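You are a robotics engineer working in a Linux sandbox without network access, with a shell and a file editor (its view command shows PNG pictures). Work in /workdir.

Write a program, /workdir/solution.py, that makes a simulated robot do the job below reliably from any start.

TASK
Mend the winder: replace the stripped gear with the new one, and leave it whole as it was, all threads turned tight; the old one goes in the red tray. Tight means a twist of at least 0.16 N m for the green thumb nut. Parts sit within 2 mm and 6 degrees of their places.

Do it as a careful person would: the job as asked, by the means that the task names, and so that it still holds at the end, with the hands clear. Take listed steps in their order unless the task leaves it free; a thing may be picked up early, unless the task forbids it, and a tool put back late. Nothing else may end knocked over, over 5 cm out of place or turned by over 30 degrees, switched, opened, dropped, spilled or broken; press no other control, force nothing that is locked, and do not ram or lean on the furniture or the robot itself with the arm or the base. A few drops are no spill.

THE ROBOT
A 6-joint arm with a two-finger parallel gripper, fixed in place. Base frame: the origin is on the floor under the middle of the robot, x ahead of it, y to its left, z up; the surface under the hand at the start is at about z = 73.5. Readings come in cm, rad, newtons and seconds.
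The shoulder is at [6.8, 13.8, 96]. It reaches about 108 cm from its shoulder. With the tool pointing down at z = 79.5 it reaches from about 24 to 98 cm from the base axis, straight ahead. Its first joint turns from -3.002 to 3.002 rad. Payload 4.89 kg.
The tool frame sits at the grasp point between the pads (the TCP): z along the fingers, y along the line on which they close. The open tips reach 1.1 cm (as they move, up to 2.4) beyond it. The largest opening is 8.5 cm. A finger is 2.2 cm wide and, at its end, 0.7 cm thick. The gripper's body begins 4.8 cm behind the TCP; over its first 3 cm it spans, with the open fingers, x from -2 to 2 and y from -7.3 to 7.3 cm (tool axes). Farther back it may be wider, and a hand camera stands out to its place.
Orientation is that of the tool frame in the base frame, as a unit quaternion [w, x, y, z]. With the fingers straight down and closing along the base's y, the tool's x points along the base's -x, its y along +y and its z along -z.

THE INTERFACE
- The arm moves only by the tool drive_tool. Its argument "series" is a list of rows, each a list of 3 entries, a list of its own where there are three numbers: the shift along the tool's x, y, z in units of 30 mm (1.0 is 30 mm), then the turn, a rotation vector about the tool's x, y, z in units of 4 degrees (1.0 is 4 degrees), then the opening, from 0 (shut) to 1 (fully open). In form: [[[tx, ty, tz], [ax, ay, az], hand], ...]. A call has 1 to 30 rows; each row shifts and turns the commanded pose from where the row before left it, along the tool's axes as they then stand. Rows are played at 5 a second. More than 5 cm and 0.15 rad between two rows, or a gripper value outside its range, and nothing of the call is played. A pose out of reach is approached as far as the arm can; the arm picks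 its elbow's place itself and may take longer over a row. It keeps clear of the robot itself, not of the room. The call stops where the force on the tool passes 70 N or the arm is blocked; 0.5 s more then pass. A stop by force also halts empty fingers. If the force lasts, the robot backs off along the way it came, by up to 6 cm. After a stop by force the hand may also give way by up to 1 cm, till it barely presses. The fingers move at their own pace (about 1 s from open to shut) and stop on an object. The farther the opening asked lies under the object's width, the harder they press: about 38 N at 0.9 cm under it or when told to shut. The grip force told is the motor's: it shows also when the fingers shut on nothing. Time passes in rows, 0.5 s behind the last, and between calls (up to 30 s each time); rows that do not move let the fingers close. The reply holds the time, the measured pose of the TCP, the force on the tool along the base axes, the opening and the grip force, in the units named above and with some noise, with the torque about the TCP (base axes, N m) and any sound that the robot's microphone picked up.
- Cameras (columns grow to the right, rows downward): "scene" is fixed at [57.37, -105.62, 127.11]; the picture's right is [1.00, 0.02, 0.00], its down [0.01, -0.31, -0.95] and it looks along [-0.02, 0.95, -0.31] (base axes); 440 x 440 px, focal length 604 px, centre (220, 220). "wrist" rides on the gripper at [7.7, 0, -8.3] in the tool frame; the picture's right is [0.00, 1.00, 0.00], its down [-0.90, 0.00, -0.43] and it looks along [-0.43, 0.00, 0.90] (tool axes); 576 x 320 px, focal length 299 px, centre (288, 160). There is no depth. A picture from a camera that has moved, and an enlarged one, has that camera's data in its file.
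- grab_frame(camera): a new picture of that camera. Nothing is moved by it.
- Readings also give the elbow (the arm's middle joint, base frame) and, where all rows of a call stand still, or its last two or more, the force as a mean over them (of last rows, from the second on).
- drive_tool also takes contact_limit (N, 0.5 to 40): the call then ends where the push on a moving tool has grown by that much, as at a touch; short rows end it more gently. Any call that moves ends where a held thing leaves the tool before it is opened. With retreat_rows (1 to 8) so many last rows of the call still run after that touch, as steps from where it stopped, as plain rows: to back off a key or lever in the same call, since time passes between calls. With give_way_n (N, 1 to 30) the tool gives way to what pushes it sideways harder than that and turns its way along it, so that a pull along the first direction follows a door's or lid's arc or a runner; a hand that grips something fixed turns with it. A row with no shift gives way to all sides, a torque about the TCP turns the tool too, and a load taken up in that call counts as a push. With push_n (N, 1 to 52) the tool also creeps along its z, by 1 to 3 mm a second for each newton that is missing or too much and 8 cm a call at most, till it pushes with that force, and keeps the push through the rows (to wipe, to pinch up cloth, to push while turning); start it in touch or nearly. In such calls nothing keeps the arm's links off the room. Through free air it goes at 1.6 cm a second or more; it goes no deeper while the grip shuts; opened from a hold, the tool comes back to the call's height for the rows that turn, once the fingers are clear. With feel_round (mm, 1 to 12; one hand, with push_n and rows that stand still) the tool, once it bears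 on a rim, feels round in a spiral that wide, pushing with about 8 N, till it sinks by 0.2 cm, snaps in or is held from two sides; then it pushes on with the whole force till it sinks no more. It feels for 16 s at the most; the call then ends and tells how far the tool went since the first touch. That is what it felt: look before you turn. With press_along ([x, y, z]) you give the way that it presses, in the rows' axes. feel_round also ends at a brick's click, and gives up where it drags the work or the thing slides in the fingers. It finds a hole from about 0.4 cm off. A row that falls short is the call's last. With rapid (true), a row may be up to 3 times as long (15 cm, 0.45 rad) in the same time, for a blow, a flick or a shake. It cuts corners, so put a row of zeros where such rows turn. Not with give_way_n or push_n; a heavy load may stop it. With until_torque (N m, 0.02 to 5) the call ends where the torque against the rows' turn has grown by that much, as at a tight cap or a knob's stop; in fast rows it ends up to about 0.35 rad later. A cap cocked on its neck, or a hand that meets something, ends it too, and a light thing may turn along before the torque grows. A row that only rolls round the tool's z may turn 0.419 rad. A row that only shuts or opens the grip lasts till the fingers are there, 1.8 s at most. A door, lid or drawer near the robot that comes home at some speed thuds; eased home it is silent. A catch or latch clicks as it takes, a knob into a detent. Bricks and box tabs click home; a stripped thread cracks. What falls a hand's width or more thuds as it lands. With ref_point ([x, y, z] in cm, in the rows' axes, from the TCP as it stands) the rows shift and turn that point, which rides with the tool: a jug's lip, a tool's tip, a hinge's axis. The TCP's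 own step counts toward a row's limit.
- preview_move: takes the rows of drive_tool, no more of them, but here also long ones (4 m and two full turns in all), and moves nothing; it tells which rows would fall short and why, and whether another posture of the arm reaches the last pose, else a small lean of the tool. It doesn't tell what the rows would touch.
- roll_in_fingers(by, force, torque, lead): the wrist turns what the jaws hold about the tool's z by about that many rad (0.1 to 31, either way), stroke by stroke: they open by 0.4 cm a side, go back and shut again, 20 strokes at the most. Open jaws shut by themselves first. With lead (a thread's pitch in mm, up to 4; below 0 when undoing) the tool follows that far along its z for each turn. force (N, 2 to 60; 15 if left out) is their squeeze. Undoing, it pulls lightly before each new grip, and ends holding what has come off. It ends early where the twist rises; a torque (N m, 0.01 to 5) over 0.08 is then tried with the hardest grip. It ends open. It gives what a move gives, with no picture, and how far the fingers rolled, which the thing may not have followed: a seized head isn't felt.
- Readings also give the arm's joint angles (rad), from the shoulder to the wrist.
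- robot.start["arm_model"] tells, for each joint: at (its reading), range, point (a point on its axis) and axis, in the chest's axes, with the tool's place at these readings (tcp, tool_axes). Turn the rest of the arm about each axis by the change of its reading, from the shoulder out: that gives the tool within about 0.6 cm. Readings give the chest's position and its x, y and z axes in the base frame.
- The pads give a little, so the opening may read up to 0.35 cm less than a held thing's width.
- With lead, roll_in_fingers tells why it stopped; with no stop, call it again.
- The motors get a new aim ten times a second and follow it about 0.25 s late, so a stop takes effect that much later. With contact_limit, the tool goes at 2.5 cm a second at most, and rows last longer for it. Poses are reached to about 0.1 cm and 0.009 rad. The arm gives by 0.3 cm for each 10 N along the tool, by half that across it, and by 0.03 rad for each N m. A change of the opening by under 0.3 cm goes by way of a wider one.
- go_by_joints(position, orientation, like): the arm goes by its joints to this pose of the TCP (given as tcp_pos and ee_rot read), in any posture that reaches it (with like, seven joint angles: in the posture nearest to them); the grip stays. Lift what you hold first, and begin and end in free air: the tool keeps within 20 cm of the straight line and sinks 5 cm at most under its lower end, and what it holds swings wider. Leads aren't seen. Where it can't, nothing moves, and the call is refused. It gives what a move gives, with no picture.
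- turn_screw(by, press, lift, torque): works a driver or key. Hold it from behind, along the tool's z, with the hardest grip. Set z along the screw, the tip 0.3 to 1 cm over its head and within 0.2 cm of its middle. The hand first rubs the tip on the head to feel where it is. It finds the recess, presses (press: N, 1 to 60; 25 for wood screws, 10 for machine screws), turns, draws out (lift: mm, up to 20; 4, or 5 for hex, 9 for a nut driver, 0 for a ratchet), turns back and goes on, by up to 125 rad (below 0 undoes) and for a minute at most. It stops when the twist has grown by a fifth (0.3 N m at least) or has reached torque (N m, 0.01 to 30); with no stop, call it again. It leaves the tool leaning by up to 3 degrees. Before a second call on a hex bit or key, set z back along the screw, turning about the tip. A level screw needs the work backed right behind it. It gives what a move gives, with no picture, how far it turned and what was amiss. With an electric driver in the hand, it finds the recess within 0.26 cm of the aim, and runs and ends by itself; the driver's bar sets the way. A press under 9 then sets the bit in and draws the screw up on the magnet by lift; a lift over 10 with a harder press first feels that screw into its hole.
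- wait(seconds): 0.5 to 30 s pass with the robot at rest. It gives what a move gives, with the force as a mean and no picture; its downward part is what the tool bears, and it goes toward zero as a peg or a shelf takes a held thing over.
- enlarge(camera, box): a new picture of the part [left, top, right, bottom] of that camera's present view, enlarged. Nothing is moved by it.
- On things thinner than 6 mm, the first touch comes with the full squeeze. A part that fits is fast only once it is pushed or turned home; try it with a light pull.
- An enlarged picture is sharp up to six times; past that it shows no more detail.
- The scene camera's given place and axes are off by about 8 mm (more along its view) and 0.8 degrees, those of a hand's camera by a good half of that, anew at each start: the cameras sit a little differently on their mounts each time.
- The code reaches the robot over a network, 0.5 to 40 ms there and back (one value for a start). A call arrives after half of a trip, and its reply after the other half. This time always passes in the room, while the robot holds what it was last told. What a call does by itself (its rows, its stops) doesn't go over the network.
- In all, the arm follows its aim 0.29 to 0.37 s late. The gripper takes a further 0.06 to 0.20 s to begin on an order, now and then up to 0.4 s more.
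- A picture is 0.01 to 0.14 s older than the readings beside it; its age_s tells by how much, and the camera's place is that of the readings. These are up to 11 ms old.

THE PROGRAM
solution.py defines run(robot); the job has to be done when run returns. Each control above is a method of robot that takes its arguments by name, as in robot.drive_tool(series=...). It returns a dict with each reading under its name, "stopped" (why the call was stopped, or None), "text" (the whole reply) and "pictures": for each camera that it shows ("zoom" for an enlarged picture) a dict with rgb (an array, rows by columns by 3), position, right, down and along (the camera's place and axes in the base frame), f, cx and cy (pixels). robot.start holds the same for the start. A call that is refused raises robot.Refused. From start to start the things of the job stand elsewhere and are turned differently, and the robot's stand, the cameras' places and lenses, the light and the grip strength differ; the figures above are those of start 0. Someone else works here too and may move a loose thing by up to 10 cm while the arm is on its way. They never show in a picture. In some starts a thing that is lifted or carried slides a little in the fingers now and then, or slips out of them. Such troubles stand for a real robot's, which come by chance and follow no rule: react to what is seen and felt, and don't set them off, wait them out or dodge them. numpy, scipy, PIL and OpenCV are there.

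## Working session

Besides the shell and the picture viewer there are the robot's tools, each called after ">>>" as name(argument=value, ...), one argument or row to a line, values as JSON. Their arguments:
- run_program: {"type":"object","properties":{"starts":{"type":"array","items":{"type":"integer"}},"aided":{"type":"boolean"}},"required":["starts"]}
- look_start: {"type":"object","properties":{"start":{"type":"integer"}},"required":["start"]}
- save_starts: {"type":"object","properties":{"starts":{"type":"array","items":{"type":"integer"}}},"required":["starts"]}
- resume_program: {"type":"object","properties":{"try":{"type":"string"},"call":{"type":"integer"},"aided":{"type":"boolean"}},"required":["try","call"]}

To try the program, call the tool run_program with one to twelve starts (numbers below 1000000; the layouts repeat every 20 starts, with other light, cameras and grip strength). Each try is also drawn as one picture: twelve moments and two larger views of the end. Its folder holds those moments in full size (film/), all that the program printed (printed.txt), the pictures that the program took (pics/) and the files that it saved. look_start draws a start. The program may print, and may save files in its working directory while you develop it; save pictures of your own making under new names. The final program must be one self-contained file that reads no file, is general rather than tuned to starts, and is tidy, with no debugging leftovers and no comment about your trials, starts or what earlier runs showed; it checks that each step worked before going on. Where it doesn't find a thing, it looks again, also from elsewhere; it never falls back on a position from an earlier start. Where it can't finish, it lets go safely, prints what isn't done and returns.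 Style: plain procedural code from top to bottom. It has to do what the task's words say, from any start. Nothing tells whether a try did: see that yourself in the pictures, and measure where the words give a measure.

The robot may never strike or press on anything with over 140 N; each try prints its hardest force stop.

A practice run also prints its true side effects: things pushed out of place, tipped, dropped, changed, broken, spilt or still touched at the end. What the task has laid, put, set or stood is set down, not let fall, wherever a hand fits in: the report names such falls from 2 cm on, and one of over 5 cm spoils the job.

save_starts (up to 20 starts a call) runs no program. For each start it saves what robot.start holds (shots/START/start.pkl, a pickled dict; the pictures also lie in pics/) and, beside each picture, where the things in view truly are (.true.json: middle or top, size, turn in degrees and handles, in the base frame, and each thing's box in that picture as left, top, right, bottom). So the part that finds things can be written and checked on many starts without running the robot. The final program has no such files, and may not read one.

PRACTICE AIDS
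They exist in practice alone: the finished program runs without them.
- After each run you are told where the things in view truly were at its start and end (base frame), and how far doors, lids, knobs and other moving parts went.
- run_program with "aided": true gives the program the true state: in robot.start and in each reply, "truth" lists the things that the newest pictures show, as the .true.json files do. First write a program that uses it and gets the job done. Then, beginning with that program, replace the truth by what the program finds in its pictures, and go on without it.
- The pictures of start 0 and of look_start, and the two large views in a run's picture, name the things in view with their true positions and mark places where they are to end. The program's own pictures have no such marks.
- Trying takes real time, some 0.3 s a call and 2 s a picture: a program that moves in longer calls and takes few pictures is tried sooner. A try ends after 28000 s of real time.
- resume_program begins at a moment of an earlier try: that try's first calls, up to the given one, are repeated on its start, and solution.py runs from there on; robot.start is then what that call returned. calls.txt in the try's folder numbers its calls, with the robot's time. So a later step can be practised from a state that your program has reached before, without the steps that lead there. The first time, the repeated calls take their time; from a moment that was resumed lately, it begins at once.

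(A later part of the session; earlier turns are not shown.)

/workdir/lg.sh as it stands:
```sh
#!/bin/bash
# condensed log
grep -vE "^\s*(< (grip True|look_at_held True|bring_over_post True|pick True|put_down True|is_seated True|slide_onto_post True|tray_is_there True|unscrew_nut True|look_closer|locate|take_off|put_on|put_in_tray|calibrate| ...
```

View /workdir/v/drum107.png

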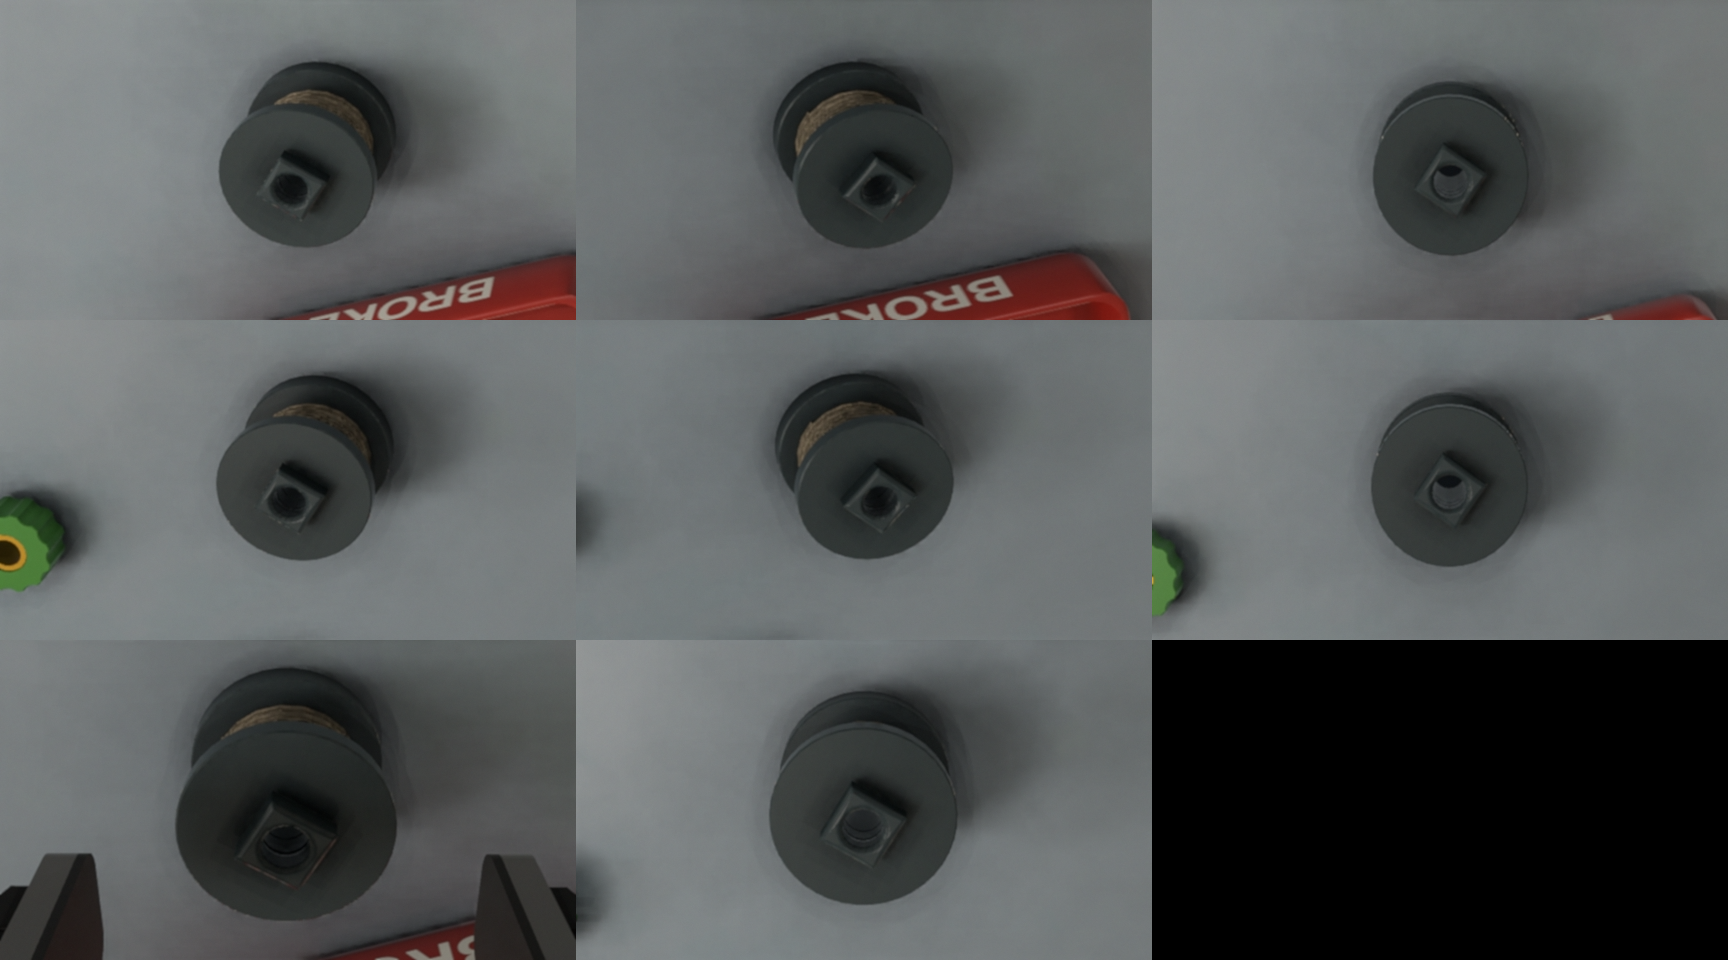

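>>> run_program(
  starts=[112,113,114,115,116,117,118,119,120,121,122,123],
  aided=true,
)

```text
start 112: the program ran to its end; ended at 1038 s after 401 calls; force stops 0; side effects: none; picture: runs/027_start112/film.png
truly, at the start (base frame, cm): new gear middle [75.9, -16.1, 74.8], turned -82.0 degrees; string drum middle [67.0, -0.8, 80.5], turned -45.0 degrees; hand crank middle [66.8, -0.6, 83.6], turned -45.0 degrees; green thumb nut middle [67.0, -0.8, 83.5], turned -45.0 degrees; stripped gear middle [67.0, -0.8, 77.8], turned -45.0 degrees
truly, at the end (base frame, cm): new gear middle [67.0, -0.8, 77.8], turned -46.0 degrees; string drum middle [67.0, -0.9, 80.5], turned -46.0 degrees; hand crank middle [66.8, -0.6, 83.6], turned -46.0 degrees; green thumb nut middle [67.0, -0.8, 83.5], turned -54.0 degrees; stripped gear middle [58.6, 21.9, 75.2], turned -45.0 degrees; red tray top [58.5, 21.8, 73.9], turned -45.0 degrees; red tray middle [58.5, 21.8, 74.9], turned -45.0 degrees; winder leaflet middle [92.0, 6.0, 86.8], turned -63.0 degrees
The crank is not in the fingers as it should be.
The winder is mended and the stripped gear lies in the red tray.
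mount [ 0.01 -0.17  0.58] [0.35 0.25 0.11] post [67.03 -0.87 73.52] real s 1214

start 113: the program ran to its end; ended at 1054 s after 396 calls; force stops 0; side effects: none; picture: runs/027_start113/film.png
truly, at the start (base frame, cm): new gear middle [64.1, -23.7, 74.8], turned 162.0 degrees; string drum middle [63.5, -4.4, 80.5], turned -45.0 degrees; hand crank middle [63.2, -4.1, 83.6], turned -45.0 degrees; green thumb nut middle [63.5, -4.4, 83.5], turned -45.0 degrees; stripped gear middle [63.5, -4.4, 77.8], turned -45.0 degrees; red tray top [55.0, 18.2, 73.9], turned -45.0 degrees; winder leaflet middle [85.3, 0.0, 86.8], turned -55.0 degrees
truly, at the end (base frame, cm): new gear middle [63.5, -4.4, 77.8], turned 134.0 degrees; string drum middle [63.5, -4.3, 80.5], turned -46.0 degrees; hand crank middle [63.2, -4.0, 83.6], turned -46.0 degrees; green thumb nut middle [63.5, -4.4, 83.5], turned -25.0 degrees; stripped gear middle [55.0, 18.2, 75.2], turned -30.0 degrees; red tray top [55.0, 18.2, 73.9], turned -45.0 degrees; red tray middle [55.0, 18.2, 74.9], turned -45.0 degrees; winder leaflet middle [85.3, 0.0, 86.8], turned -55.0 degrees
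The new gear is no longer where it was seen.
The winder is mended and the stripped gear lies in the red tray.
mount [-0.98 -0.03  1.01] [ 0.34  0.02 -0.37] post [63.5  -4.35 73.5 ] real s 1143

start 114: the program ran to its end; ended at 963 s after 362 calls; force stops 0; side effects: none; picture: runs/027_start114/film.png
truly, at the start (base frame, cm): new gear middle [77.1, -2.4, 74.8], turned 93.0 degrees; string drum middle [63.5, 9.8, 80.5], turned -45.0 degrees; hand crank middle [63.2, 10.0, 83.6], turned -45.0 degrees; green thumb nut middle [63.5, 9.8, 83.5], turned -45.0 degrees; stripped gear middle [63.5, 9.8, 77.8], turned -45.0 degrees; red tray top [55.0, 32.4, 73.9], turned -45.0 degrees; red tray middle [55.0, 32.4, 74.9], turned -45.0 degrees; winder leaflet middle [87.7, 25.6, 86.8], turned -49.0 degrees
truly, at the end (base frame, cm): new gear middle [63.5, 9.7, 77.8], turned 45.0 degrees; string drum middle [63.5, 9.8, 80.5], turned -45.0 degrees; hand crank middle [63.2, 10.0, 83.6], turned -45.0 degrees; green thumb nut middle [63.5, 9.8, 83.5], turned -45.0 degrees; stripped gear middle [55.1, 32.2, 75.2], turned -45.0 degrees; red tray top [55.0, 32.4, 73.9], turned -45.0 degrees; red tray middle [55.0, 32.4, 74.9], turned -45.0 degrees; winder leaflet middle [87.7, 25.6, 86.8], turned -49.0 degrees
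The winder is mended and the stripped gear lies in the red tray.
mount [-0.01 -0.25  0.02] [-0.35  0.13  0.19] post [63.49  9.73 73.6 ] real s 1013

start 115: the program ran to its end; ended at 964 s after 349 calls; force stops 0; side effects: none; picture: runs/027_start115/film.png
truly, at the start (base frame, cm): new gear middle [85.2, -19.2, 74.8], turned -61.0 degrees; string drum middle [70.6, 2.7, 80.5], turned -45.0 degrees; hand crank middle [70.3, 3.0, 83.6], turned -45.0 degrees; green thumb nut middle [70.6, 2.7, 83.5], turned -45.0 degrees; stripped gear middle [70.6, 2.7, 77.8], turned -45.0 degrees; red tray top [62.1, 25.3, 73.9], turned -45.0 degrees
truly, at the end (base frame, cm): new gear middle [70.6, 2.7, 77.8], turned -45.0 degrees; string drum middle [70.6, 2.7, 80.5], turned -45.0 degrees; hand crank middle [70.3, 2.9, 83.6], turned -45.0 degrees; green thumb nut middle [70.6, 2.7, 83.5], turned -50.0 degrees; stripped gear middle [62.0, 25.2, 75.2], turned -45.0 degrees; red tray top [62.1, 25.3, 73.9], turned -45.0 degrees; red tray middle [62.1, 25.3, 74.9], turned -45.0 degrees; winder leaflet middle [86.9, 25.8, 86.8], turned -48.0 degrees
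The winder is mended and the stripped gear lies in the red tray.
mount [ 0.43  0.73 -0.72] [-0.07 -0.17 -0.12] post [70.57  2.68 73.55] real s 1032

start 116: the program ran to its end; ended at 959 s after 369 calls; force stops 0; side effects: none; picture: runs/027_start116/film.png
truly, at the start (base frame, cm): new gear middle [89.2, -27.2, 74.8], turned -16.0 degrees; string drum middle [74.1, -7.9, 80.5], turned -45.0 degrees; hand crank middle [73.8, -7.6, 83.6], turned -45.0 degrees; green thumb nut middle [74.1, -7.9, 83.5], turned -45.0 degrees; stripped gear middle [74.1, -7.9, 77.8], turned -45.0 degrees; red tray top [65.6, 14.7, 73.9], turned -45.0 degrees; red tray middle [65.6, 14.7, 74.9], turned -45.0 degrees
truly, at the end (base frame, cm): new gear middle [74.1, -8.0, 77.8], turned -46.0 degrees; string drum middle [74.1, -7.9, 80.5], turned -46.0 degrees; hand crank middle [73.8, -7.7, 83.6], turned -46.0 degrees; green thumb nut middle [74.1, -7.9, 83.5], turned -25.0 degrees; stripped gear middle [65.6, 14.8, 75.2], turned -30.0 degrees; red tray top [65.6, 14.7, 73.9], turned -45.0 degrees; red tray middle [65.6, 14.7, 74.9], turned -45.0 degrees; winder leaflet middle [97.8, -3.4, 86.8], turned -44.0 degrees
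The winder is mended and the stripped gear lies in the red tray.
mount [-0.11 -0.16  0.95] [-0.11  0.21  0.53] post [74.1  -7.92 73.53] real s 1037

start 117: the program ran to its end; ended at 965 s after 365 calls; force stops 0; side effects: none; picture: runs/027_start117/film.png
truly, at the start (base frame, cm): new gear middle [85.5, -16.5, 74.8], turned -8.0 degrees; string drum middle [63.5, 9.8, 80.5], turned -45.0 degrees; hand crank middle [63.2, 10.0, 83.6], turned -45.0 degrees; green thumb nut middle [63.5, 9.8, 83.5], turned -45.0 degrees; stripped gear middle [63.5, 9.8, 77.8], turned -45.0 degrees; red tray top [55.0, 32.4, 73.9], turned -45.0 degrees; red tray middle [55.0, 32.4, 74.9], turned -45.0 degrees; winder leaflet middle [88.7, 23.2, 86.8], turned -42.0 degrees
truly, at the end (base frame, cm): new gear middle [63.5, 9.8, 77.8], turned -45.0 degrees; string drum middle [63.5, 9.8, 80.5], turned -45.0 degrees; hand crank middle [63.2, 10.1, 83.6], turned -45.0 degrees; green thumb nut middle [63.5, 9.8, 83.5], turned -46.0 degrees; stripped gear middle [55.1, 32.2, 75.2], turned -45.0 degrees; red tray top [55.0, 32.4, 73.9], turned -45.0 degrees; red tray middle [55.0, 32.4, 74.9], turned -45.0 degrees; winder leaflet middle [88.7, 23.2, 86.8], turned -42.0 degrees
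The winder is mended and the stripped gear lies in the red tray.
mount [-0.67  0.37  1.11] [-0.11  0.08  0.2 ] post [63.54  9.76 73.56] real s 1024

start 118: the program ran to its end; ended at 986 s after 371 calls; force stops 0; side effects: none; picture: runs/027_start118/film.png
truly, at the start (base frame, cm): new gear middle [78.2, -4.0, 74.8], turned -73.0 degrees; string drum middle [60.0, -0.8, 80.5], turned -45.0 degrees; hand crank middle [59.7, -0.6, 83.6], turned -45.0 degrees; green thumb nut middle [60.0, -0.8, 83.5], turned -45.0 degrees; stripped gear middle [60.0, -0.8, 77.8], turned -45.0 degrees; red tray top [51.5, 21.8, 73.9], turned -45.0 degrees; winder leaflet middle [77.4, 22.2, 86.8], turned -46.0 degrees; red tray middle [51.5, 21.8, 74.9], turned -45.0 degrees
truly, at the end (base frame, cm): new gear middle [59.9, -0.9, 77.8], turned -46.0 degrees; string drum middle [60.0, -0.8, 80.5], turned -45.0 degrees; hand crank middle [59.7, -0.5, 83.6], turned -46.0 degrees; green thumb nut middle [60.0, -0.8, 83.5], turned -23.0 degrees; stripped gear middle [51.5, 21.6, 75.2], turned -30.0 degrees; red tray top [51.5, 21.8, 73.9], turned -45.0 degrees; red tray middle [51.5, 21.8, 74.9], turned -45.0 degrees; winder leaflet middle [77.4, 22.2, 86.8], turned -46.0 degrees
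The winder is mended and the stripped gear lies in the red tray.
mount [-0.5  -0.27  0.16] [-0.07  0.03 -0.31] post [59.94 -0.86 73.52] real s 1081

start 119: the program ran to its end; ended at 966 s after 369 calls; force stops 0; side effects: none; picture: runs/027_start119/film.png
truly, at the start (base frame, cm): new gear middle [89.6, -31.5, 74.8], turned 1.0 degrees; string drum middle [67.0, -0.8, 80.5], turned -45.0 degrees; hand crank middle [66.8, -0.6, 83.6], turned -45.0 degrees; green thumb nut middle [67.0, -0.8, 83.5], turned -45.0 degrees; stripped gear middle [67.0, -0.8, 77.8], turned -45.0 degrees; red tray top [58.5, 21.8, 73.9], turned -45.0 degrees
truly, at the end (base frame, cm): new gear middle [67.0, -0.9, 77.8], turned 44.0 degrees; string drum middle [67.0, -0.9, 80.5], turned -46.0 degrees; hand crank middle [66.7, -0.6, 83.6], turned -46.0 degrees; green thumb nut middle [67.0, -0.8, 83.5], turned -52.0 degrees; stripped gear middle [58.5, 21.8, 75.2], turned -45.0 degrees; red tray top [58.5, 21.8, 73.9], turned -45.0 degrees; red tray middle [58.5, 21.8, 74.9], turned -45.0 degrees; winder leaflet middle [91.0, 4.8, 86.8], turned -38.0 degrees
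The winder is mended and the stripped gear lies in the red tray.
mount [ 0.24 -0.43 -0.44] [ 0.01  0.23 -0.07] post [67.03 -0.86 73.49] real s 1039

start 120: the program ran to its end; ended at 1089 s after 423 calls; force stops 0; side effects: none; picture: runs/027_start120/film.png
truly, at the start (base frame, cm): new gear middle [73.4, -8.7, 74.8], turned -101.0 degrees; string drum middle [56.4, 2.7, 80.5], turned -45.0 degrees; hand crank middle [56.1, 3.0, 83.6], turned -45.0 degrees; green thumb nut middle [56.4, 2.7, 83.5], turned -45.0 degrees; stripped gear middle [56.4, 2.7, 77.8], turned -45.0 degrees; red tray top [47.9, 25.3, 73.9], turned -45.0 degrees; red tray middle [47.9, 25.3, 74.9], turned -45.0 degrees; winder leaflet middle [73.6, 26.3, 86.8], turned -49.0 degrees
truly, at the end (base frame, cm): new gear middle [56.4, 2.7, 77.8], turned -136.0 degrees; string drum middle [56.4, 2.7, 80.5], turned -46.0 degrees; hand crank middle [56.1, 3.0, 83.6], turned -46.0 degrees; green thumb nut middle [56.4, 2.7, 83.5], turned -51.0 degrees; stripped gear middle [47.8, 25.4, 75.2], turned -45.0 degrees; red tray top [47.9, 25.3, 73.9], turned -45.0 degrees; red tray middle [47.9, 25.3, 74.9], turned -45.0 degrees; winder leaflet middle [73.6, 26.3, 86.8], turned -49.0 degrees
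The crank is no longer where it was seen.
The crank is not in the fingers as it should be.
The winder is mended and the stripped gear lies in the red tray.
mount [0.35 0.15 0.28] [ 0.07 -0.01  0.56] post [56.41  2.7  73.52] real s 1269

start 121: the program ran to its end; ended at 979 s after 367 calls; force stops 0; side effects: none; picture: runs/027_start121/film.png
truly, at the start (base frame, cm): new gear middle [84.7, -22.8, 74.8], turned -139.0 degrees; string drum middle [70.6, -11.5, 80.5], turned -45.0 degrees; hand crank middle [70.3, -11.2, 83.6], turned -45.0 degrees; green thumb nut middle [70.6, -11.5, 83.5], turned -45.0 degrees; stripped gear middle [70.6, -11.5, 77.8], turned -45.0 degrees; red tray top [62.1, 11.2, 73.9], turned -45.0 degrees
truly, at the end (base frame, cm): new gear middle [70.6, -11.4, 77.8], turned -136.0 degrees; string drum middle [70.5, -11.4, 80.5], turned -46.0 degrees; hand crank middle [70.3, -11.1, 83.6], turned -46.0 degrees; green thumb nut middle [70.6, -11.5, 83.5], turned -36.0 degrees; stripped gear middle [62.0, 11.1, 75.2], turned -30.0 degrees; red tray top [62.1, 11.2, 73.9], turned -45.0 degrees; red tray middle [62.1, 11.2, 74.9], turned -45.0 degrees; winder leaflet middle [90.4, -2.5, 86.8], turned -46.0 degrees
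The winder is mended and the stripped gear lies in the red tray.
mount [ 0.16  0.09 -0.23] [-0.04 -0.12 -0.5 ] post [ 70.6  -11.47  73.58] real s 965

start 122: the program ran to its end; ended at 1014 s after 414 calls; force stops 0; side effects: none; picture: runs/027_start122/film.png
truly, at the start (base frame, cm): new gear middle [100.6, -29.9, 74.8], turned 46.0 degrees; string drum middle [81.2, -0.8, 80.5], turned -45.0 degrees; hand crank middle [80.9, -0.6, 83.6], turned -45.0 degrees; green thumb nut middle [81.2, -0.8, 83.5], turned -45.0 degrees; stripped gear middle [81.2, -0.8, 77.8], turned -45.0 degrees; red tray top [72.7, 21.8, 73.9], turned -45.0 degrees
truly, at the end (base frame, cm): new gear middle [81.2, -0.9, 77.8], turned 44.0 degrees; string drum middle [81.2, -0.8, 80.5], turned -45.0 degrees; hand crank middle [80.9, -0.5, 83.6], turned -45.0 degrees; green thumb nut middle [81.2, -0.8, 83.5], turned -36.0 degrees; stripped gear middle [72.6, 21.5, 75.2], turned -45.0 degrees; red tray top [72.7, 21.8, 73.9], turned -45.0 degrees; red tray middle [72.7, 21.8, 74.9], turned -45.0 degrees; winder leaflet middle [100.9, 22.3, 86.8], turned -48.0 degrees
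The winder is mended and the stripped gear lies in the red tray.
mount [ 0.03  0.57 -0.13] [-0.39 -0.44  0.15] post [81.2  -0.83 73.54] real s 1080

start 123: the program ran to its end; ended at 951 s after 348 calls; force stops 0; side effects: none; picture: runs/027_start123/film.png
truly, at the start (base frame, cm): new gear middle [85.4, -18.8, 74.8], turned 178.0 degrees; string drum middle [63.5, -4.4, 80.5], turned -45.0 degrees; hand crank middle [63.2, -4.1, 83.6], turned -45.0 degrees; green thumb nut middle [63.5, -4.4, 83.5], turned -45.0 degrees; stripped gear middle [63.5, -4.4, 77.8], turned -45.0 degrees; red tray top [55.0, 18.2, 73.9], turned -45.0 degrees
truly, at the end (base frame, cm): new gear middle [63.5, -4.4, 77.8], turned -136.0 degrees; string drum middle [63.5, -4.4, 80.5], turned -46.0 degrees; hand crank middle [63.2, -4.2, 83.6], turned -46.0 degrees; green thumb nut middle [63.5, -4.4, 83.5], turned -34.0 degrees; stripped gear middle [55.0, 18.2, 75.2], turned -30.0 degrees; red tray top [55.0, 18.2, 73.9], turned -45.0 degrees; red tray middle [55.0, 18.2, 74.9], turned -45.0 degrees; winder leaflet middle [81.8, 18.7, 86.8], turned -50.0 degrees
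The winder is mended and the stripped gear lies in the red tray.
mount [-0.49  0.02  0.42] [-0.21 -0.13 -0.22] post [63.47 -4.4  73.55] real s 952
```

```bash
cd /workdir; for s in 112 120; do echo == $s; ./lg.sh runs/027_start$s | grep -iE "crank|!!" | grep -v "thumb nut" | head -50; done
```

```text
== 112
 fit017 crank <[67.1 -0.87 81.77] y-45.5 t1.4> score 0.68 10.6s TRUE [66.8, -0.6, 83.6] foot 81.9 y-45.0 t0
> take_off (crank) t=304.1 call=62
 > pick (crank) t=309.6 call=67
 fit020 crank <[67.1 -1.02 86.25] y-45.2 t0.9> score 0.81 1.6s TRUE [66.8, -0.7, 88.0] foot 86.3 y-45.0 t0
 > put_down (crank ([50.06 1.21 73.52] [51.81 9.34 73.52] [ 65.31 -19.61 73.52] [45.1 6.15 73.52])) t=333.3 call=83
 fit021 crank <[49.9 1.25 73.52] y-44.7 t0.4> score 0.92 0.6s TRUE [49.6, 1.5, 75.2] foot 73.5 y-45.0 t0
 !!#113 string drum in hand [-0.07 -0. 0.59] -> [-0.04 0.02 0.64] yaw -76->-76 tilt 3 1
> put_on (crank) t=631.8 call=252
 > locate (crank) t=631.8 call=252
 fit041 upright crank <[49.95 1.23 73.38] y-44.7 t0.7> score 0.86 7.0s TRUE [49.6, 1.5, 75.2] foot 73.5 y-45.0 t0
 > pick (crank) t=643.3 call=264
 fit042 crank <[49.89 1.28 73.52] y-44.5 t0.0> score 0.89 1.1s TRUE [49.6, 1.5, 75.2] foot 73.5 y-45.0 t0
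 !!#280 hand crank MOVED [49.7 1.6 75.2] -> [51.6 -2.2 75.2] yaw -44->-13 tilt 0 0
 > locate (crank) t=682.1 call=283
 fit043 upright crank <[49.54 -1.8 73.34] y167.5 t1.5> score 0.29 13.9s TRUE [51.6, -2.2, 75.2] foot 73.5 y-13.0 t0
 fit044 tumbled crank <[52.05 -2.35 73.43] y-12.7 t0.7> score 0.87 101.4s TRUE [51.6, -2.2, 75.2] foot 73.5 y-13.0 t0
 > pick (crank) t=696.2 call=297
 fit045 crank <[51.96 -2.33 73.52] y-12.6 t0.0> score 0.91 0.4s TRUE [51.6, -2.2, 75.2] foot 73.5 y-13.0 t0
 fit046 crank <[51.89 -2.33 86.06] y-13.0 t1.0> score 0.85 1.1s TRUE [51.5, -2.2, 87.9] foot 86.1 y-13.0 t0
 > slide_onto_post (crank) t=751.7 call=311
 fit047 crank <[67.22 -0.93 86.31] y-45.8 t0.4> score 0.80 1.5s TRUE [66.9, -0.6, 88.1] foot 86.3 y-46.0 t1
 fit048 crank <[67.08 -0.97 81.82] y-45.8 t0.8> score 0.83 1.5s TRUE [66.8, -0.6, 83.6] foot 81.8 y-46.0 t1
 fit049 crank <[67.1 -0.95 81.79] y-46.0 t0.8> score 0.83 4.5s TRUE [66.8, -0.6, 83.6] foot 81.9 y-46.0 t0
== 120
 fit017 crank <[56.45 2.71 81.76] y-45.5 t1.3> score 0.67 18.5s TRUE [56.1, 3.0, 83.6] foot 81.9 y-45.0 t0
> take_off (crank) t=307.8 call=63
 > pick (crank) t=313.4 call=68
 fit020 crank <[56.45 2.71 86.2 ] y-45.2 t0.7> score 0.81 1.7s TRUE [56.1, 3.0, 87.9] foot 86.2 y-45.0 t0
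 > put_down (crank ([ 57.25 -14.27 73.52] [39.43 3.97 73.52] [41.47 13.18 73.52] [ 62.59 -18.82 73.52])) t=331.1 call=79
 fit021 crank <[ 57.19 -14.31 73.52] y-45.1 t0.2> score 0.92 0.4s TRUE [56.9, -14.1, 75.2] foot 73.5 y-45.0 t0
> put_on (crank) t=632.7 call=244
 > locate (crank) t=632.7 call=244
 fit040 upright crank <[ 57.22 -14.37 73.38] y-45.2 t0.9> score 0.89 5.3s TRUE [56.9, -14.1, 75.2] foot 73.5 y-45.0 t0
 > pick (crank) t=643.3 call=256
 !!#261 hand crank MOVED [ 56.9 -14.1 75.2] -> [ 61. -22.6 75.2] yaw -45->-42 tilt 0 0
 fit041 crank <[ 56.81 -14.9 73.52] y-43.0 t0.0> score 0.03 0.4s TRUE [61.0, -22.6, 75.2] foot 73.5 y-42.0 t0
 > locate (crank) t=665.1 call=265
 fit042 upright crank <[ 54.61 -15.13 73.08] y122.5 t2.3> score 0.24 11.0s TRUE [61.0, -22.6, 75.2] foot 73.5 y-42.0 t0
 fit043 tumbled crank <[ 54.47 -15.31 72.98] y125.1 t3.5> score 0.24 105.8s TRUE [61.0, -22.6, 75.2] foot 73.5 y-42.0 t0
 fit044 upright crank <[ 61.25 -22.89 73.35] y-42.3 t1.1> score 0.89 5.5s TRUE [61.0, -22.6, 75.2] foot 73.5 y-42.0 t0
 > pick (crank) t=715.0 call=288
 fit045 crank <[ 61.22 -22.81 73.52] y-42.3 t0.0> score 0.90 0.5s TRUE [61.0, -22.6, 75.2] foot 73.5 y-42.0 t0
 > locate (crank) t=754.0 call=307
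 fit046 upright crank <[ 61.38 -22.97 73.43] y-42.6 t0.7> score 0.89 4.8s TRUE [61.1, -22.7, 75.2] foot 73.5 y-43.0 t0
 > pick (crank) t=767.2 call=321
 fit047 crank <[ 61.42 -22.97 73.52] y-42.7 t0.0> score 0.93 0.5s TRUE [61.1, -22.7, 75.2] foot 73.5 y-43.0 t0
 fit048 crank <[ 61.39 -23. 86.13] y-42.5 t1.0> score 0.82 1.0s TRUE [61.1, -22.7, 87.9] foot 86.2 y-43.0 t0
 > slide_onto_post (crank) t=799.0 call=334
 !!#335 hand crank in hand [-0.41 -0.01 0.88] -> [-0.45 0.03 0.76] yaw 179->178 tilt 0 2
 fit049 crank <[56.54 2.59 86.45] y-46.9 t2.5> score 0.84 1.4s TRUE [56.2, 3.0, 88.2] foot 86.3 y-47.0 t2
 !!#337 hand crank in hand [-0.45 0.03 0.76] -> [-0.43 0.01 0.8 ] yaw 178->178 tilt 2 0
 fit050 crank <[56.45 2.68 84.75] y-45.7 t0.0> score 0.85 1.4s TRUE [56.2, 3.0, 86.5] foot 84.8 y-46.0 t0
 fit051 crank <[56.39 2.64 81.87] y-45.5 t0.5> score 0.81 1.6s TRUE [56.1, 3.0, 83.6] foot 81.8 y-46.0 t1
 fit052 crank <[56.41 2.74 81.79] y-45.9 t0.4> score 0.83 5.4s TRUE [56.1, 3.0, 83.6] foot 81.9 y-46.0 t0
```

>>> run_program(
  starts=[124,125,126,127,128,129,130,131,132,133,134,135],
  aided=true,
)

```text
start 124: the program ran to its end; ended at 1079 s after 405 calls; force stops 0; side effects: none; picture: runs/028_start124/film.png
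truly, at the start (base frame, cm): new gear middle [83.5, 1.4, 74.8], turned -48.0 degrees; string drum middle [56.4, 2.7, 80.5], turned -45.0 degrees; hand crank middle [56.1, 3.0, 83.6], turned -45.0 degrees; green thumb nut middle [56.4, 2.7, 83.5], turned -45.0 degrees; stripped gear middle [56.4, 2.7, 77.8], turned -45.0 degrees; red tray top [47.9, 25.3, 73.9], turned -45.0 degrees; red tray middle [47.9, 25.3, 74.9], turned -45.0 degrees; winder leaflet middle [72.6, 28.4, 86.8], turned -46.0 degrees
truly, at the end (base frame, cm): new gear middle [56.4, 2.7, 77.8], turned -46.0 degrees; string drum middle [56.4, 2.7, 80.5], turned -46.0 degrees; hand crank middle [56.2, 3.0, 83.6], turned -46.0 degrees; green thumb nut middle [56.4, 2.7, 83.5], turned 128.0 degrees; stripped gear middle [48.2, 25.5, 75.2], turned -46.0 degrees; red tray top [47.9, 25.3, 73.9], turned -45.0 degrees; red tray middle [47.9, 25.3, 74.9], turned -45.0 degrees; winder leaflet middle [72.6, 28.4, 86.8], turned -46.0 degrees
The crank is no longer where it was seen.
The winder is mended and the stripped gear lies in the red tray.
mount [-0.84  0.36  0.37] [ 0.39  0.32 -0.18] post [56.44  2.68 73.52] real s 1260

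start 125: the program ran to its end; ended at 987 s after 367 calls; force stops 0; side effects: none; picture: runs/028_start125/film.png
truly, at the start (base frame, cm): new gear middle [74.2, -27.6, 74.8], turned -92.0 degrees; string drum middle [63.5, -4.4, 80.5], turned -45.0 degrees; hand crank middle [63.2, -4.1, 83.6], turned -45.0 degrees; green thumb nut middle [63.5, -4.4, 83.5], turned -45.0 degrees; stripped gear middle [63.5, -4.4, 77.8], turned -45.0 degrees
truly, at the end (base frame, cm): new gear middle [63.5, -4.4, 77.8], turned -46.0 degrees; string drum middle [63.5, -4.4, 80.5], turned -45.0 degrees; hand crank middle [63.3, -4.1, 83.6], turned -45.0 degrees; green thumb nut middle [63.5, -4.4, 83.5], turned -25.0 degrees; stripped gear middle [55.1, 18.1, 75.2], turned -30.0 degrees; red tray top [55.0, 18.2, 73.9], turned -45.0 degrees; red tray middle [55.0, 18.2, 74.9], turned -45.0 degrees; winder leaflet middle [84.6, 2.8, 86.8], turned -35.0 degrees
The winder is mended and the stripped gear lies in the red tray.
mount [-0.16 -0.07  0.14] [ 0.18 -0.29 -0.1 ] post [63.5  -4.39 73.61] real s 1068

start 126: the program ran to its end; ended at 963 s after 363 calls; force stops 0; side effects: none; picture: runs/028_start126/film.png
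truly, at the start (base frame, cm): new gear middle [65.8, -6.1, 74.8], turned -28.0 degrees; string drum middle [67.0, 6.2, 80.5], turned -45.0 degrees; hand crank middle [66.8, 6.5, 83.6], turned -45.0 degrees; green thumb nut middle [67.0, 6.2, 83.5], turned -45.0 degrees; stripped gear middle [67.0, 6.2, 77.8], turned -45.0 degrees; red tray top [58.5, 28.8, 73.9], turned -45.0 degrees; red tray middle [58.5, 28.8, 74.9], turned -45.0 degrees
truly, at the end (base frame, cm): new gear middle [67.0, 6.2, 77.8], turned -46.0 degrees; string drum middle [67.0, 6.2, 80.5], turned -45.0 degrees; hand crank middle [66.8, 6.5, 83.6], turned -45.0 degrees; green thumb nut middle [67.0, 6.2, 83.5], turned -49.0 degrees; stripped gear middle [58.4, 28.7, 75.2], turned -45.0 degrees; red tray top [58.5, 28.8, 73.9], turned -45.0 degrees; red tray middle [58.5, 28.8, 74.9], turned -45.0 degrees; winder leaflet middle [89.2, 15.8, 86.8], turned -53.0 degrees
The winder is mended and the stripped gear lies in the red tray.
mount [-0.76  0.25  0.59] [ 0.19  0.24 -0.  ] post [67.03  6.23 73.5 ] real s 1140

start 127: the program ran to its end; ended at 982 s after 369 calls; force stops 0; side effects: none; picture: runs/028_start127/film.png
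truly, at the start (base frame, cm): new gear middle [78.5, -15.0, 74.8], turned -9.0 degrees; string drum middle [67.0, -0.8, 80.5], turned -45.0 degrees; hand crank middle [66.8, -0.6, 83.6], turned -45.0 degrees; green thumb nut middle [67.0, -0.8, 83.5], turned -45.0 degrees; stripped gear middle [67.0, -0.8, 77.8], turned -45.0 degrees; red tray top [58.5, 21.8, 73.9], turned -45.0 degrees; red tray middle [58.5, 21.8, 74.9], turned -45.0 degrees; winder leaflet middle [90.9, 18.5, 86.8], turned -42.0 degrees
truly, at the end (base frame, cm): new gear middle [67.1, -0.9, 77.8], turned -46.0 degrees; string drum middle [67.0, -0.9, 80.5], turned -46.0 degrees; hand crank middle [66.7, -0.6, 83.6], turned -46.0 degrees; green thumb nut middle [67.0, -0.8, 83.5], turned -22.0 degrees; stripped gear middle [58.6, 21.8, 75.2], turned -30.0 degrees; red tray top [58.5, 21.8, 73.9], turned -45.0 degrees; red tray middle [58.5, 21.8, 74.9], turned -45.0 degrees; winder leaflet middle [90.9, 18.5, 86.8], turned -42.0 degrees
The winder is mended and the stripped gear lies in the red tray.
mount [-0.76 -0.01  0.72] [-0.14  0.01 -0.28] post [67.03 -0.85 73.54] real s 1090

start 128: the program ran to its end; ended at 1031 s after 413 calls; force stops 0; side effects: none; picture: runs/028_start128/film.png
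truly, at the start (base frame, cm): new gear middle [99.4, -29.1, 74.8], turned 117.0 degrees; string drum middle [70.6, -4.4, 80.5], turned -45.0 degrees; hand crank middle [70.3, -4.1, 83.6], turned -45.0 degrees; green thumb nut middle [70.6, -4.4, 83.5], turned -45.0 degrees; stripped gear middle [70.6, -4.4, 77.8], turned -45.0 degrees
truly, at the end (base frame, cm): new gear middle [70.6, -4.4, 77.8], turned 134.0 degrees; string drum middle [70.6, -4.4, 80.5], turned -46.0 degrees; hand crank middle [70.2, -4.1, 83.6], turned -46.0 degrees; green thumb nut middle [70.6, -4.4, 83.5], turned -23.0 degrees; stripped gear middle [62.1, 18.2, 75.2], turned -30.0 degrees; red tray top [62.1, 18.2, 73.9], turned -45.0 degrees; red tray middle [62.1, 18.2, 74.9], turned -45.0 degrees; winder leaflet middle [95.1, 12.7, 86.8], turned -50.0 degrees
The winder is mended and the stripped gear lies in the red tray.
mount [-0.    0.19  0.87] [-0.37 -0.23  0.43] post [70.58 -4.41 73.55] real s 1178

start 129: the program ran to its end; ended at 932 s after 347 calls; force stops 0; side effects: none; picture: runs/028_start129/film.png
truly, at the start (base frame, cm): new gear middle [61.9, -22.4, 74.8], turned -63.0 degrees; string drum middle [60.0, -0.8, 80.5], turned -45.0 degrees; hand crank middle [59.7, -0.6, 83.6], turned -45.0 degrees; green thumb nut middle [60.0, -0.8, 83.5], turned -45.0 degrees; stripped gear middle [60.0, -0.8, 77.8], turned -45.0 degrees; red tray top [51.5, 21.8, 73.9], turned -45.0 degrees
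truly, at the end (base frame, cm): new gear middle [60.0, -0.8, 77.8], turned -45.0 degrees; string drum middle [60.0, -0.8, 80.5], turned -45.0 degrees; hand crank middle [59.7, -0.5, 83.6], turned -45.0 degrees; green thumb nut middle [60.0, -0.8, 83.5], turned -32.0 degrees; stripped gear middle [51.4, 21.7, 75.2], turned -45.0 degrees; red tray top [51.5, 21.8, 73.9], turned -45.0 degrees; red tray middle [51.5, 21.8, 74.9], turned -45.0 degrees; winder leaflet middle [80.0, 17.5, 86.8], turned -45.0 degrees
The winder is mended and the stripped gear lies in the red tray.
mount [ 0.31  0.2  -0.32] [ 0.4  -0.08  0.03] post [59.99 -0.86 73.51] real s 1045

start 130: the program ran to its end; ended at 991 s after 371 calls; force stops 0; side effects: none; picture: runs/028_start130/film.png
truly, at the start (base frame, cm): new gear middle [93.8, 1.5, 74.8], turned -119.0 degrees; string drum middle [81.2, -0.8, 80.5], turned -45.0 degrees; hand crank middle [80.9, -0.6, 83.6], turned -45.0 degrees; green thumb nut middle [81.2, -0.8, 83.5], turned -45.0 degrees; stripped gear middle [81.2, -0.8, 77.8], turned -45.0 degrees; red tray top [72.7, 21.8, 73.9], turned -45.0 degrees
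truly, at the end (base frame, cm): new gear middle [81.2, -0.8, 77.8], turned -136.0 degrees; string drum middle [81.2, -0.8, 80.5], turned -46.0 degrees; hand crank middle [80.9, -0.4, 83.6], turned -46.0 degrees; green thumb nut middle [81.2, -0.8, 83.5], turned -60.0 degrees; stripped gear middle [72.7, 21.8, 75.2], turned -45.0 degrees; red tray top [72.7, 21.8, 73.9], turned -45.0 degrees; red tray middle [72.7, 21.8, 74.9], turned -45.0 degrees; winder leaflet middle [100.5, 20.0, 86.8], turned -44.0 degrees
The winder is mended and the stripped gear lies in the red tray.
mount [ 0.64 -0.16 -0.51] [ 0.   -0.14  0.18] post [81.17 -0.83 73.47] real s 1154

start 131: the program ran to its end; ended at 1038 s after 393 calls; force stops 0; side effects: none; picture: runs/028_start131/film.png
truly, at the start (base frame, cm): new gear middle [86.4, -24.0, 74.8], turned -70.0 degrees; string drum middle [67.0, -7.9, 80.5], turned -45.0 degrees; hand crank middle [66.8, -7.6, 83.6], turned -45.0 degrees; green thumb nut middle [67.0, -7.9, 83.5], turned -45.0 degrees; stripped gear middle [67.0, -7.9, 77.8], turned -45.0 degrees
truly, at the end (base frame, cm): new gear middle [67.0, -7.9, 77.8], turned -46.0 degrees; string drum middle [67.0, -7.9, 80.5], turned -46.0 degrees; hand crank middle [66.8, -7.6, 83.6], turned -46.0 degrees; green thumb nut middle [67.0, -7.9, 83.5], turned -34.0 degrees; stripped gear middle [58.6, 14.6, 75.2], turned -30.0 degrees; red tray top [58.5, 14.7, 73.9], turned -45.0 degrees; red tray middle [58.5, 14.7, 74.9], turned -45.0 degrees; winder leaflet middle [89.1, 10.2, 86.8], turned -43.0 degrees
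The new gear is no longer where it was seen.
The winder is mended and the stripped gear lies in the red tray.
mount [ 0.33 -0.37 -0.04] [0.16 0.21 0.11] post [67.04 -7.95 73.55] real s 1182

start 132: the program ran to its end; ended at 1004 s after 376 calls; force stops 0; side effects: none; picture: runs/028_start132/film.png
truly, at the start (base frame, cm): new gear middle [75.9, -16.1, 74.8], turned -82.0 degrees; string drum middle [67.0, -0.8, 80.5], turned -45.0 degrees; hand crank middle [66.8, -0.6, 83.6], turned -45.0 degrees; green thumb nut middle [67.0, -0.8, 83.5], turned -45.0 degrees; stripped gear middle [67.0, -0.8, 77.8], turned -45.0 degrees; red tray top [58.5, 21.8, 73.9], turned -45.0 degrees; red tray middle [58.5, 21.8, 74.9], turned -45.0 degrees; winder leaflet middle [92.0, 6.0, 86.8], turned -63.0 degrees
truly, at the end (base frame, cm): new gear middle [67.0, -0.9, 77.8], turned -45.0 degrees; string drum middle [67.1, -0.8, 80.5], turned -45.0 degrees; hand crank middle [66.8, -0.6, 83.6], turned -45.0 degrees; green thumb nut middle [67.0, -0.8, 83.5], turned -23.0 degrees; stripped gear middle [58.4, 21.6, 75.2], turned -30.0 degrees; red tray top [58.5, 21.8, 73.9], turned -45.0 degrees; red tray middle [58.5, 21.8, 74.9], turned -45.0 degrees; winder leaflet middle [92.0, 6.0, 86.8], turned -63.0 degrees
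The winder is mended and the stripped gear lies in the red tray.
mount [ 0.31 -0.16 -0.94] [ 0.17  0.34 -0.18] post [67.03 -0.87 73.55] real s 1113

start 133: the program ran to its end; ended at 989 s after 361 calls; force stops 0; side effects: none; picture: runs/028_start133/film.png
truly, at the start (base frame, cm): new gear middle [64.1, -23.7, 74.8], turned 162.0 degrees; string drum middle [63.5, -4.4, 80.5], turned -45.0 degrees; hand crank middle [63.2, -4.1, 83.6], turned -45.0 degrees; green thumb nut middle [63.5, -4.4, 83.5], turned -45.0 degrees; stripped gear middle [63.5, -4.4, 77.8], turned -45.0 degrees; red tray top [55.0, 18.2, 73.9], turned -45.0 degrees; red tray middle [55.0, 18.2, 74.9], turned -45.0 degrees
truly, at the end (base frame, cm): new gear middle [63.5, -4.4, 77.8], turned 134.0 degrees; string drum middle [63.5, -4.4, 80.5], turned -46.0 degrees; hand crank middle [63.2, -4.0, 83.6], turned -46.0 degrees; green thumb nut middle [63.5, -4.4, 83.5], turned -24.0 degrees; stripped gear middle [55.0, 18.1, 75.2], turned -30.0 degrees; red tray top [55.0, 18.2, 73.9], turned -45.0 degrees; red tray middle [55.0, 18.2, 74.9], turned -45.0 degrees; winder leaflet middle [85.3, 0.0, 86.8], turned -55.0 degrees
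The winder is mended and the stripped gear lies in the red tray.
mount [ 0.04 -0.    0.25] [0.05 0.33 0.13] post [63.51 -4.4  73.53] real s 1177

start 134: the program ran to its end; ended at 1029 s after 391 calls; force stops 0; side effects: none; picture: runs/028_start134/film.png
truly, at the start (base frame, cm): new gear middle [77.1, -2.4, 74.8], turned 93.0 degrees; string drum middle [63.5, 9.8, 80.5], turned -45.0 degrees; hand crank middle [63.2, 10.0, 83.6], turned -45.0 degrees; green thumb nut middle [63.5, 9.8, 83.5], turned -45.0 degrees; stripped gear middle [63.5, 9.8, 77.8], turned -45.0 degrees; red tray top [55.0, 32.4, 73.9], turned -45.0 degrees; red tray middle [55.0, 32.4, 74.9], turned -45.0 degrees; winder leaflet middle [87.7, 25.6, 86.8], turned -49.0 degrees
truly, at the end (base frame, cm): new gear middle [63.5, 9.8, 77.8], turned 44.0 degrees; string drum middle [63.5, 9.8, 80.5], turned -46.0 degrees; hand crank middle [63.2, 10.1, 83.6], turned -46.0 degrees; green thumb nut middle [63.5, 9.8, 83.5], turned -46.0 degrees; stripped gear middle [55.0, 32.2, 75.2], turned -45.0 degrees; red tray top [55.0, 32.4, 73.9], turned -45.0 degrees; red tray middle [55.0, 32.4, 74.9], turned -45.0 degrees; winder leaflet middle [87.7, 25.6, 86.8], turned -49.0 degrees
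The thumb nut is no longer where it was seen.
The winder is mended and the stripped gear lies in the red tray.
mount [ 0.08 -0.09 -0.08] [0.02 0.14 0.25] post [63.5   9.77 73.56] real s 1236

start 135: the program ran to its end; ended at 973 s after 357 calls; force stops 0; side effects: none; picture: runs/028_start135/film.png
truly, at the start (base frame, cm): new gear middle [85.2, -19.2, 74.8], turned -61.0 degrees; string drum middle [70.6, 2.7, 80.5], turned -45.0 degrees; hand crank middle [70.3, 3.0, 83.6], turned -45.0 degrees; green thumb nut middle [70.6, 2.7, 83.5], turned -45.0 degrees; stripped gear middle [70.6, 2.7, 77.8], turned -45.0 degrees; red tray top [62.1, 25.3, 73.9], turned -45.0 degrees; red tray middle [62.1, 25.3, 74.9], turned -45.0 degrees; winder leaflet middle [86.9, 25.8, 86.8], turned -48.0 degrees
truly, at the end (base frame, cm): new gear middle [70.6, 2.7, 77.8], turned -46.0 degrees; string drum middle [70.5, 2.7, 80.5], turned -45.0 degrees; hand crank middle [70.2, 3.0, 83.6], turned -45.0 degrees; green thumb nut middle [70.6, 2.7, 83.5], turned -51.0 degrees; stripped gear middle [62.1, 25.2, 75.2], turned -45.0 degrees; red tray top [62.1, 25.3, 73.9], turned -45.0 degrees; red tray middle [62.1, 25.3, 74.9], turned -45.0 degrees; winder leaflet middle [86.9, 25.8, 86.8], turned -48.0 degrees
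The winder is mended and the stripped gear lies in the red tray.
mount [ 0.06 -0.31  0.19] [ 0.09 -0.16  0.18] post [70.57  2.7  73.58] real s 1082
```

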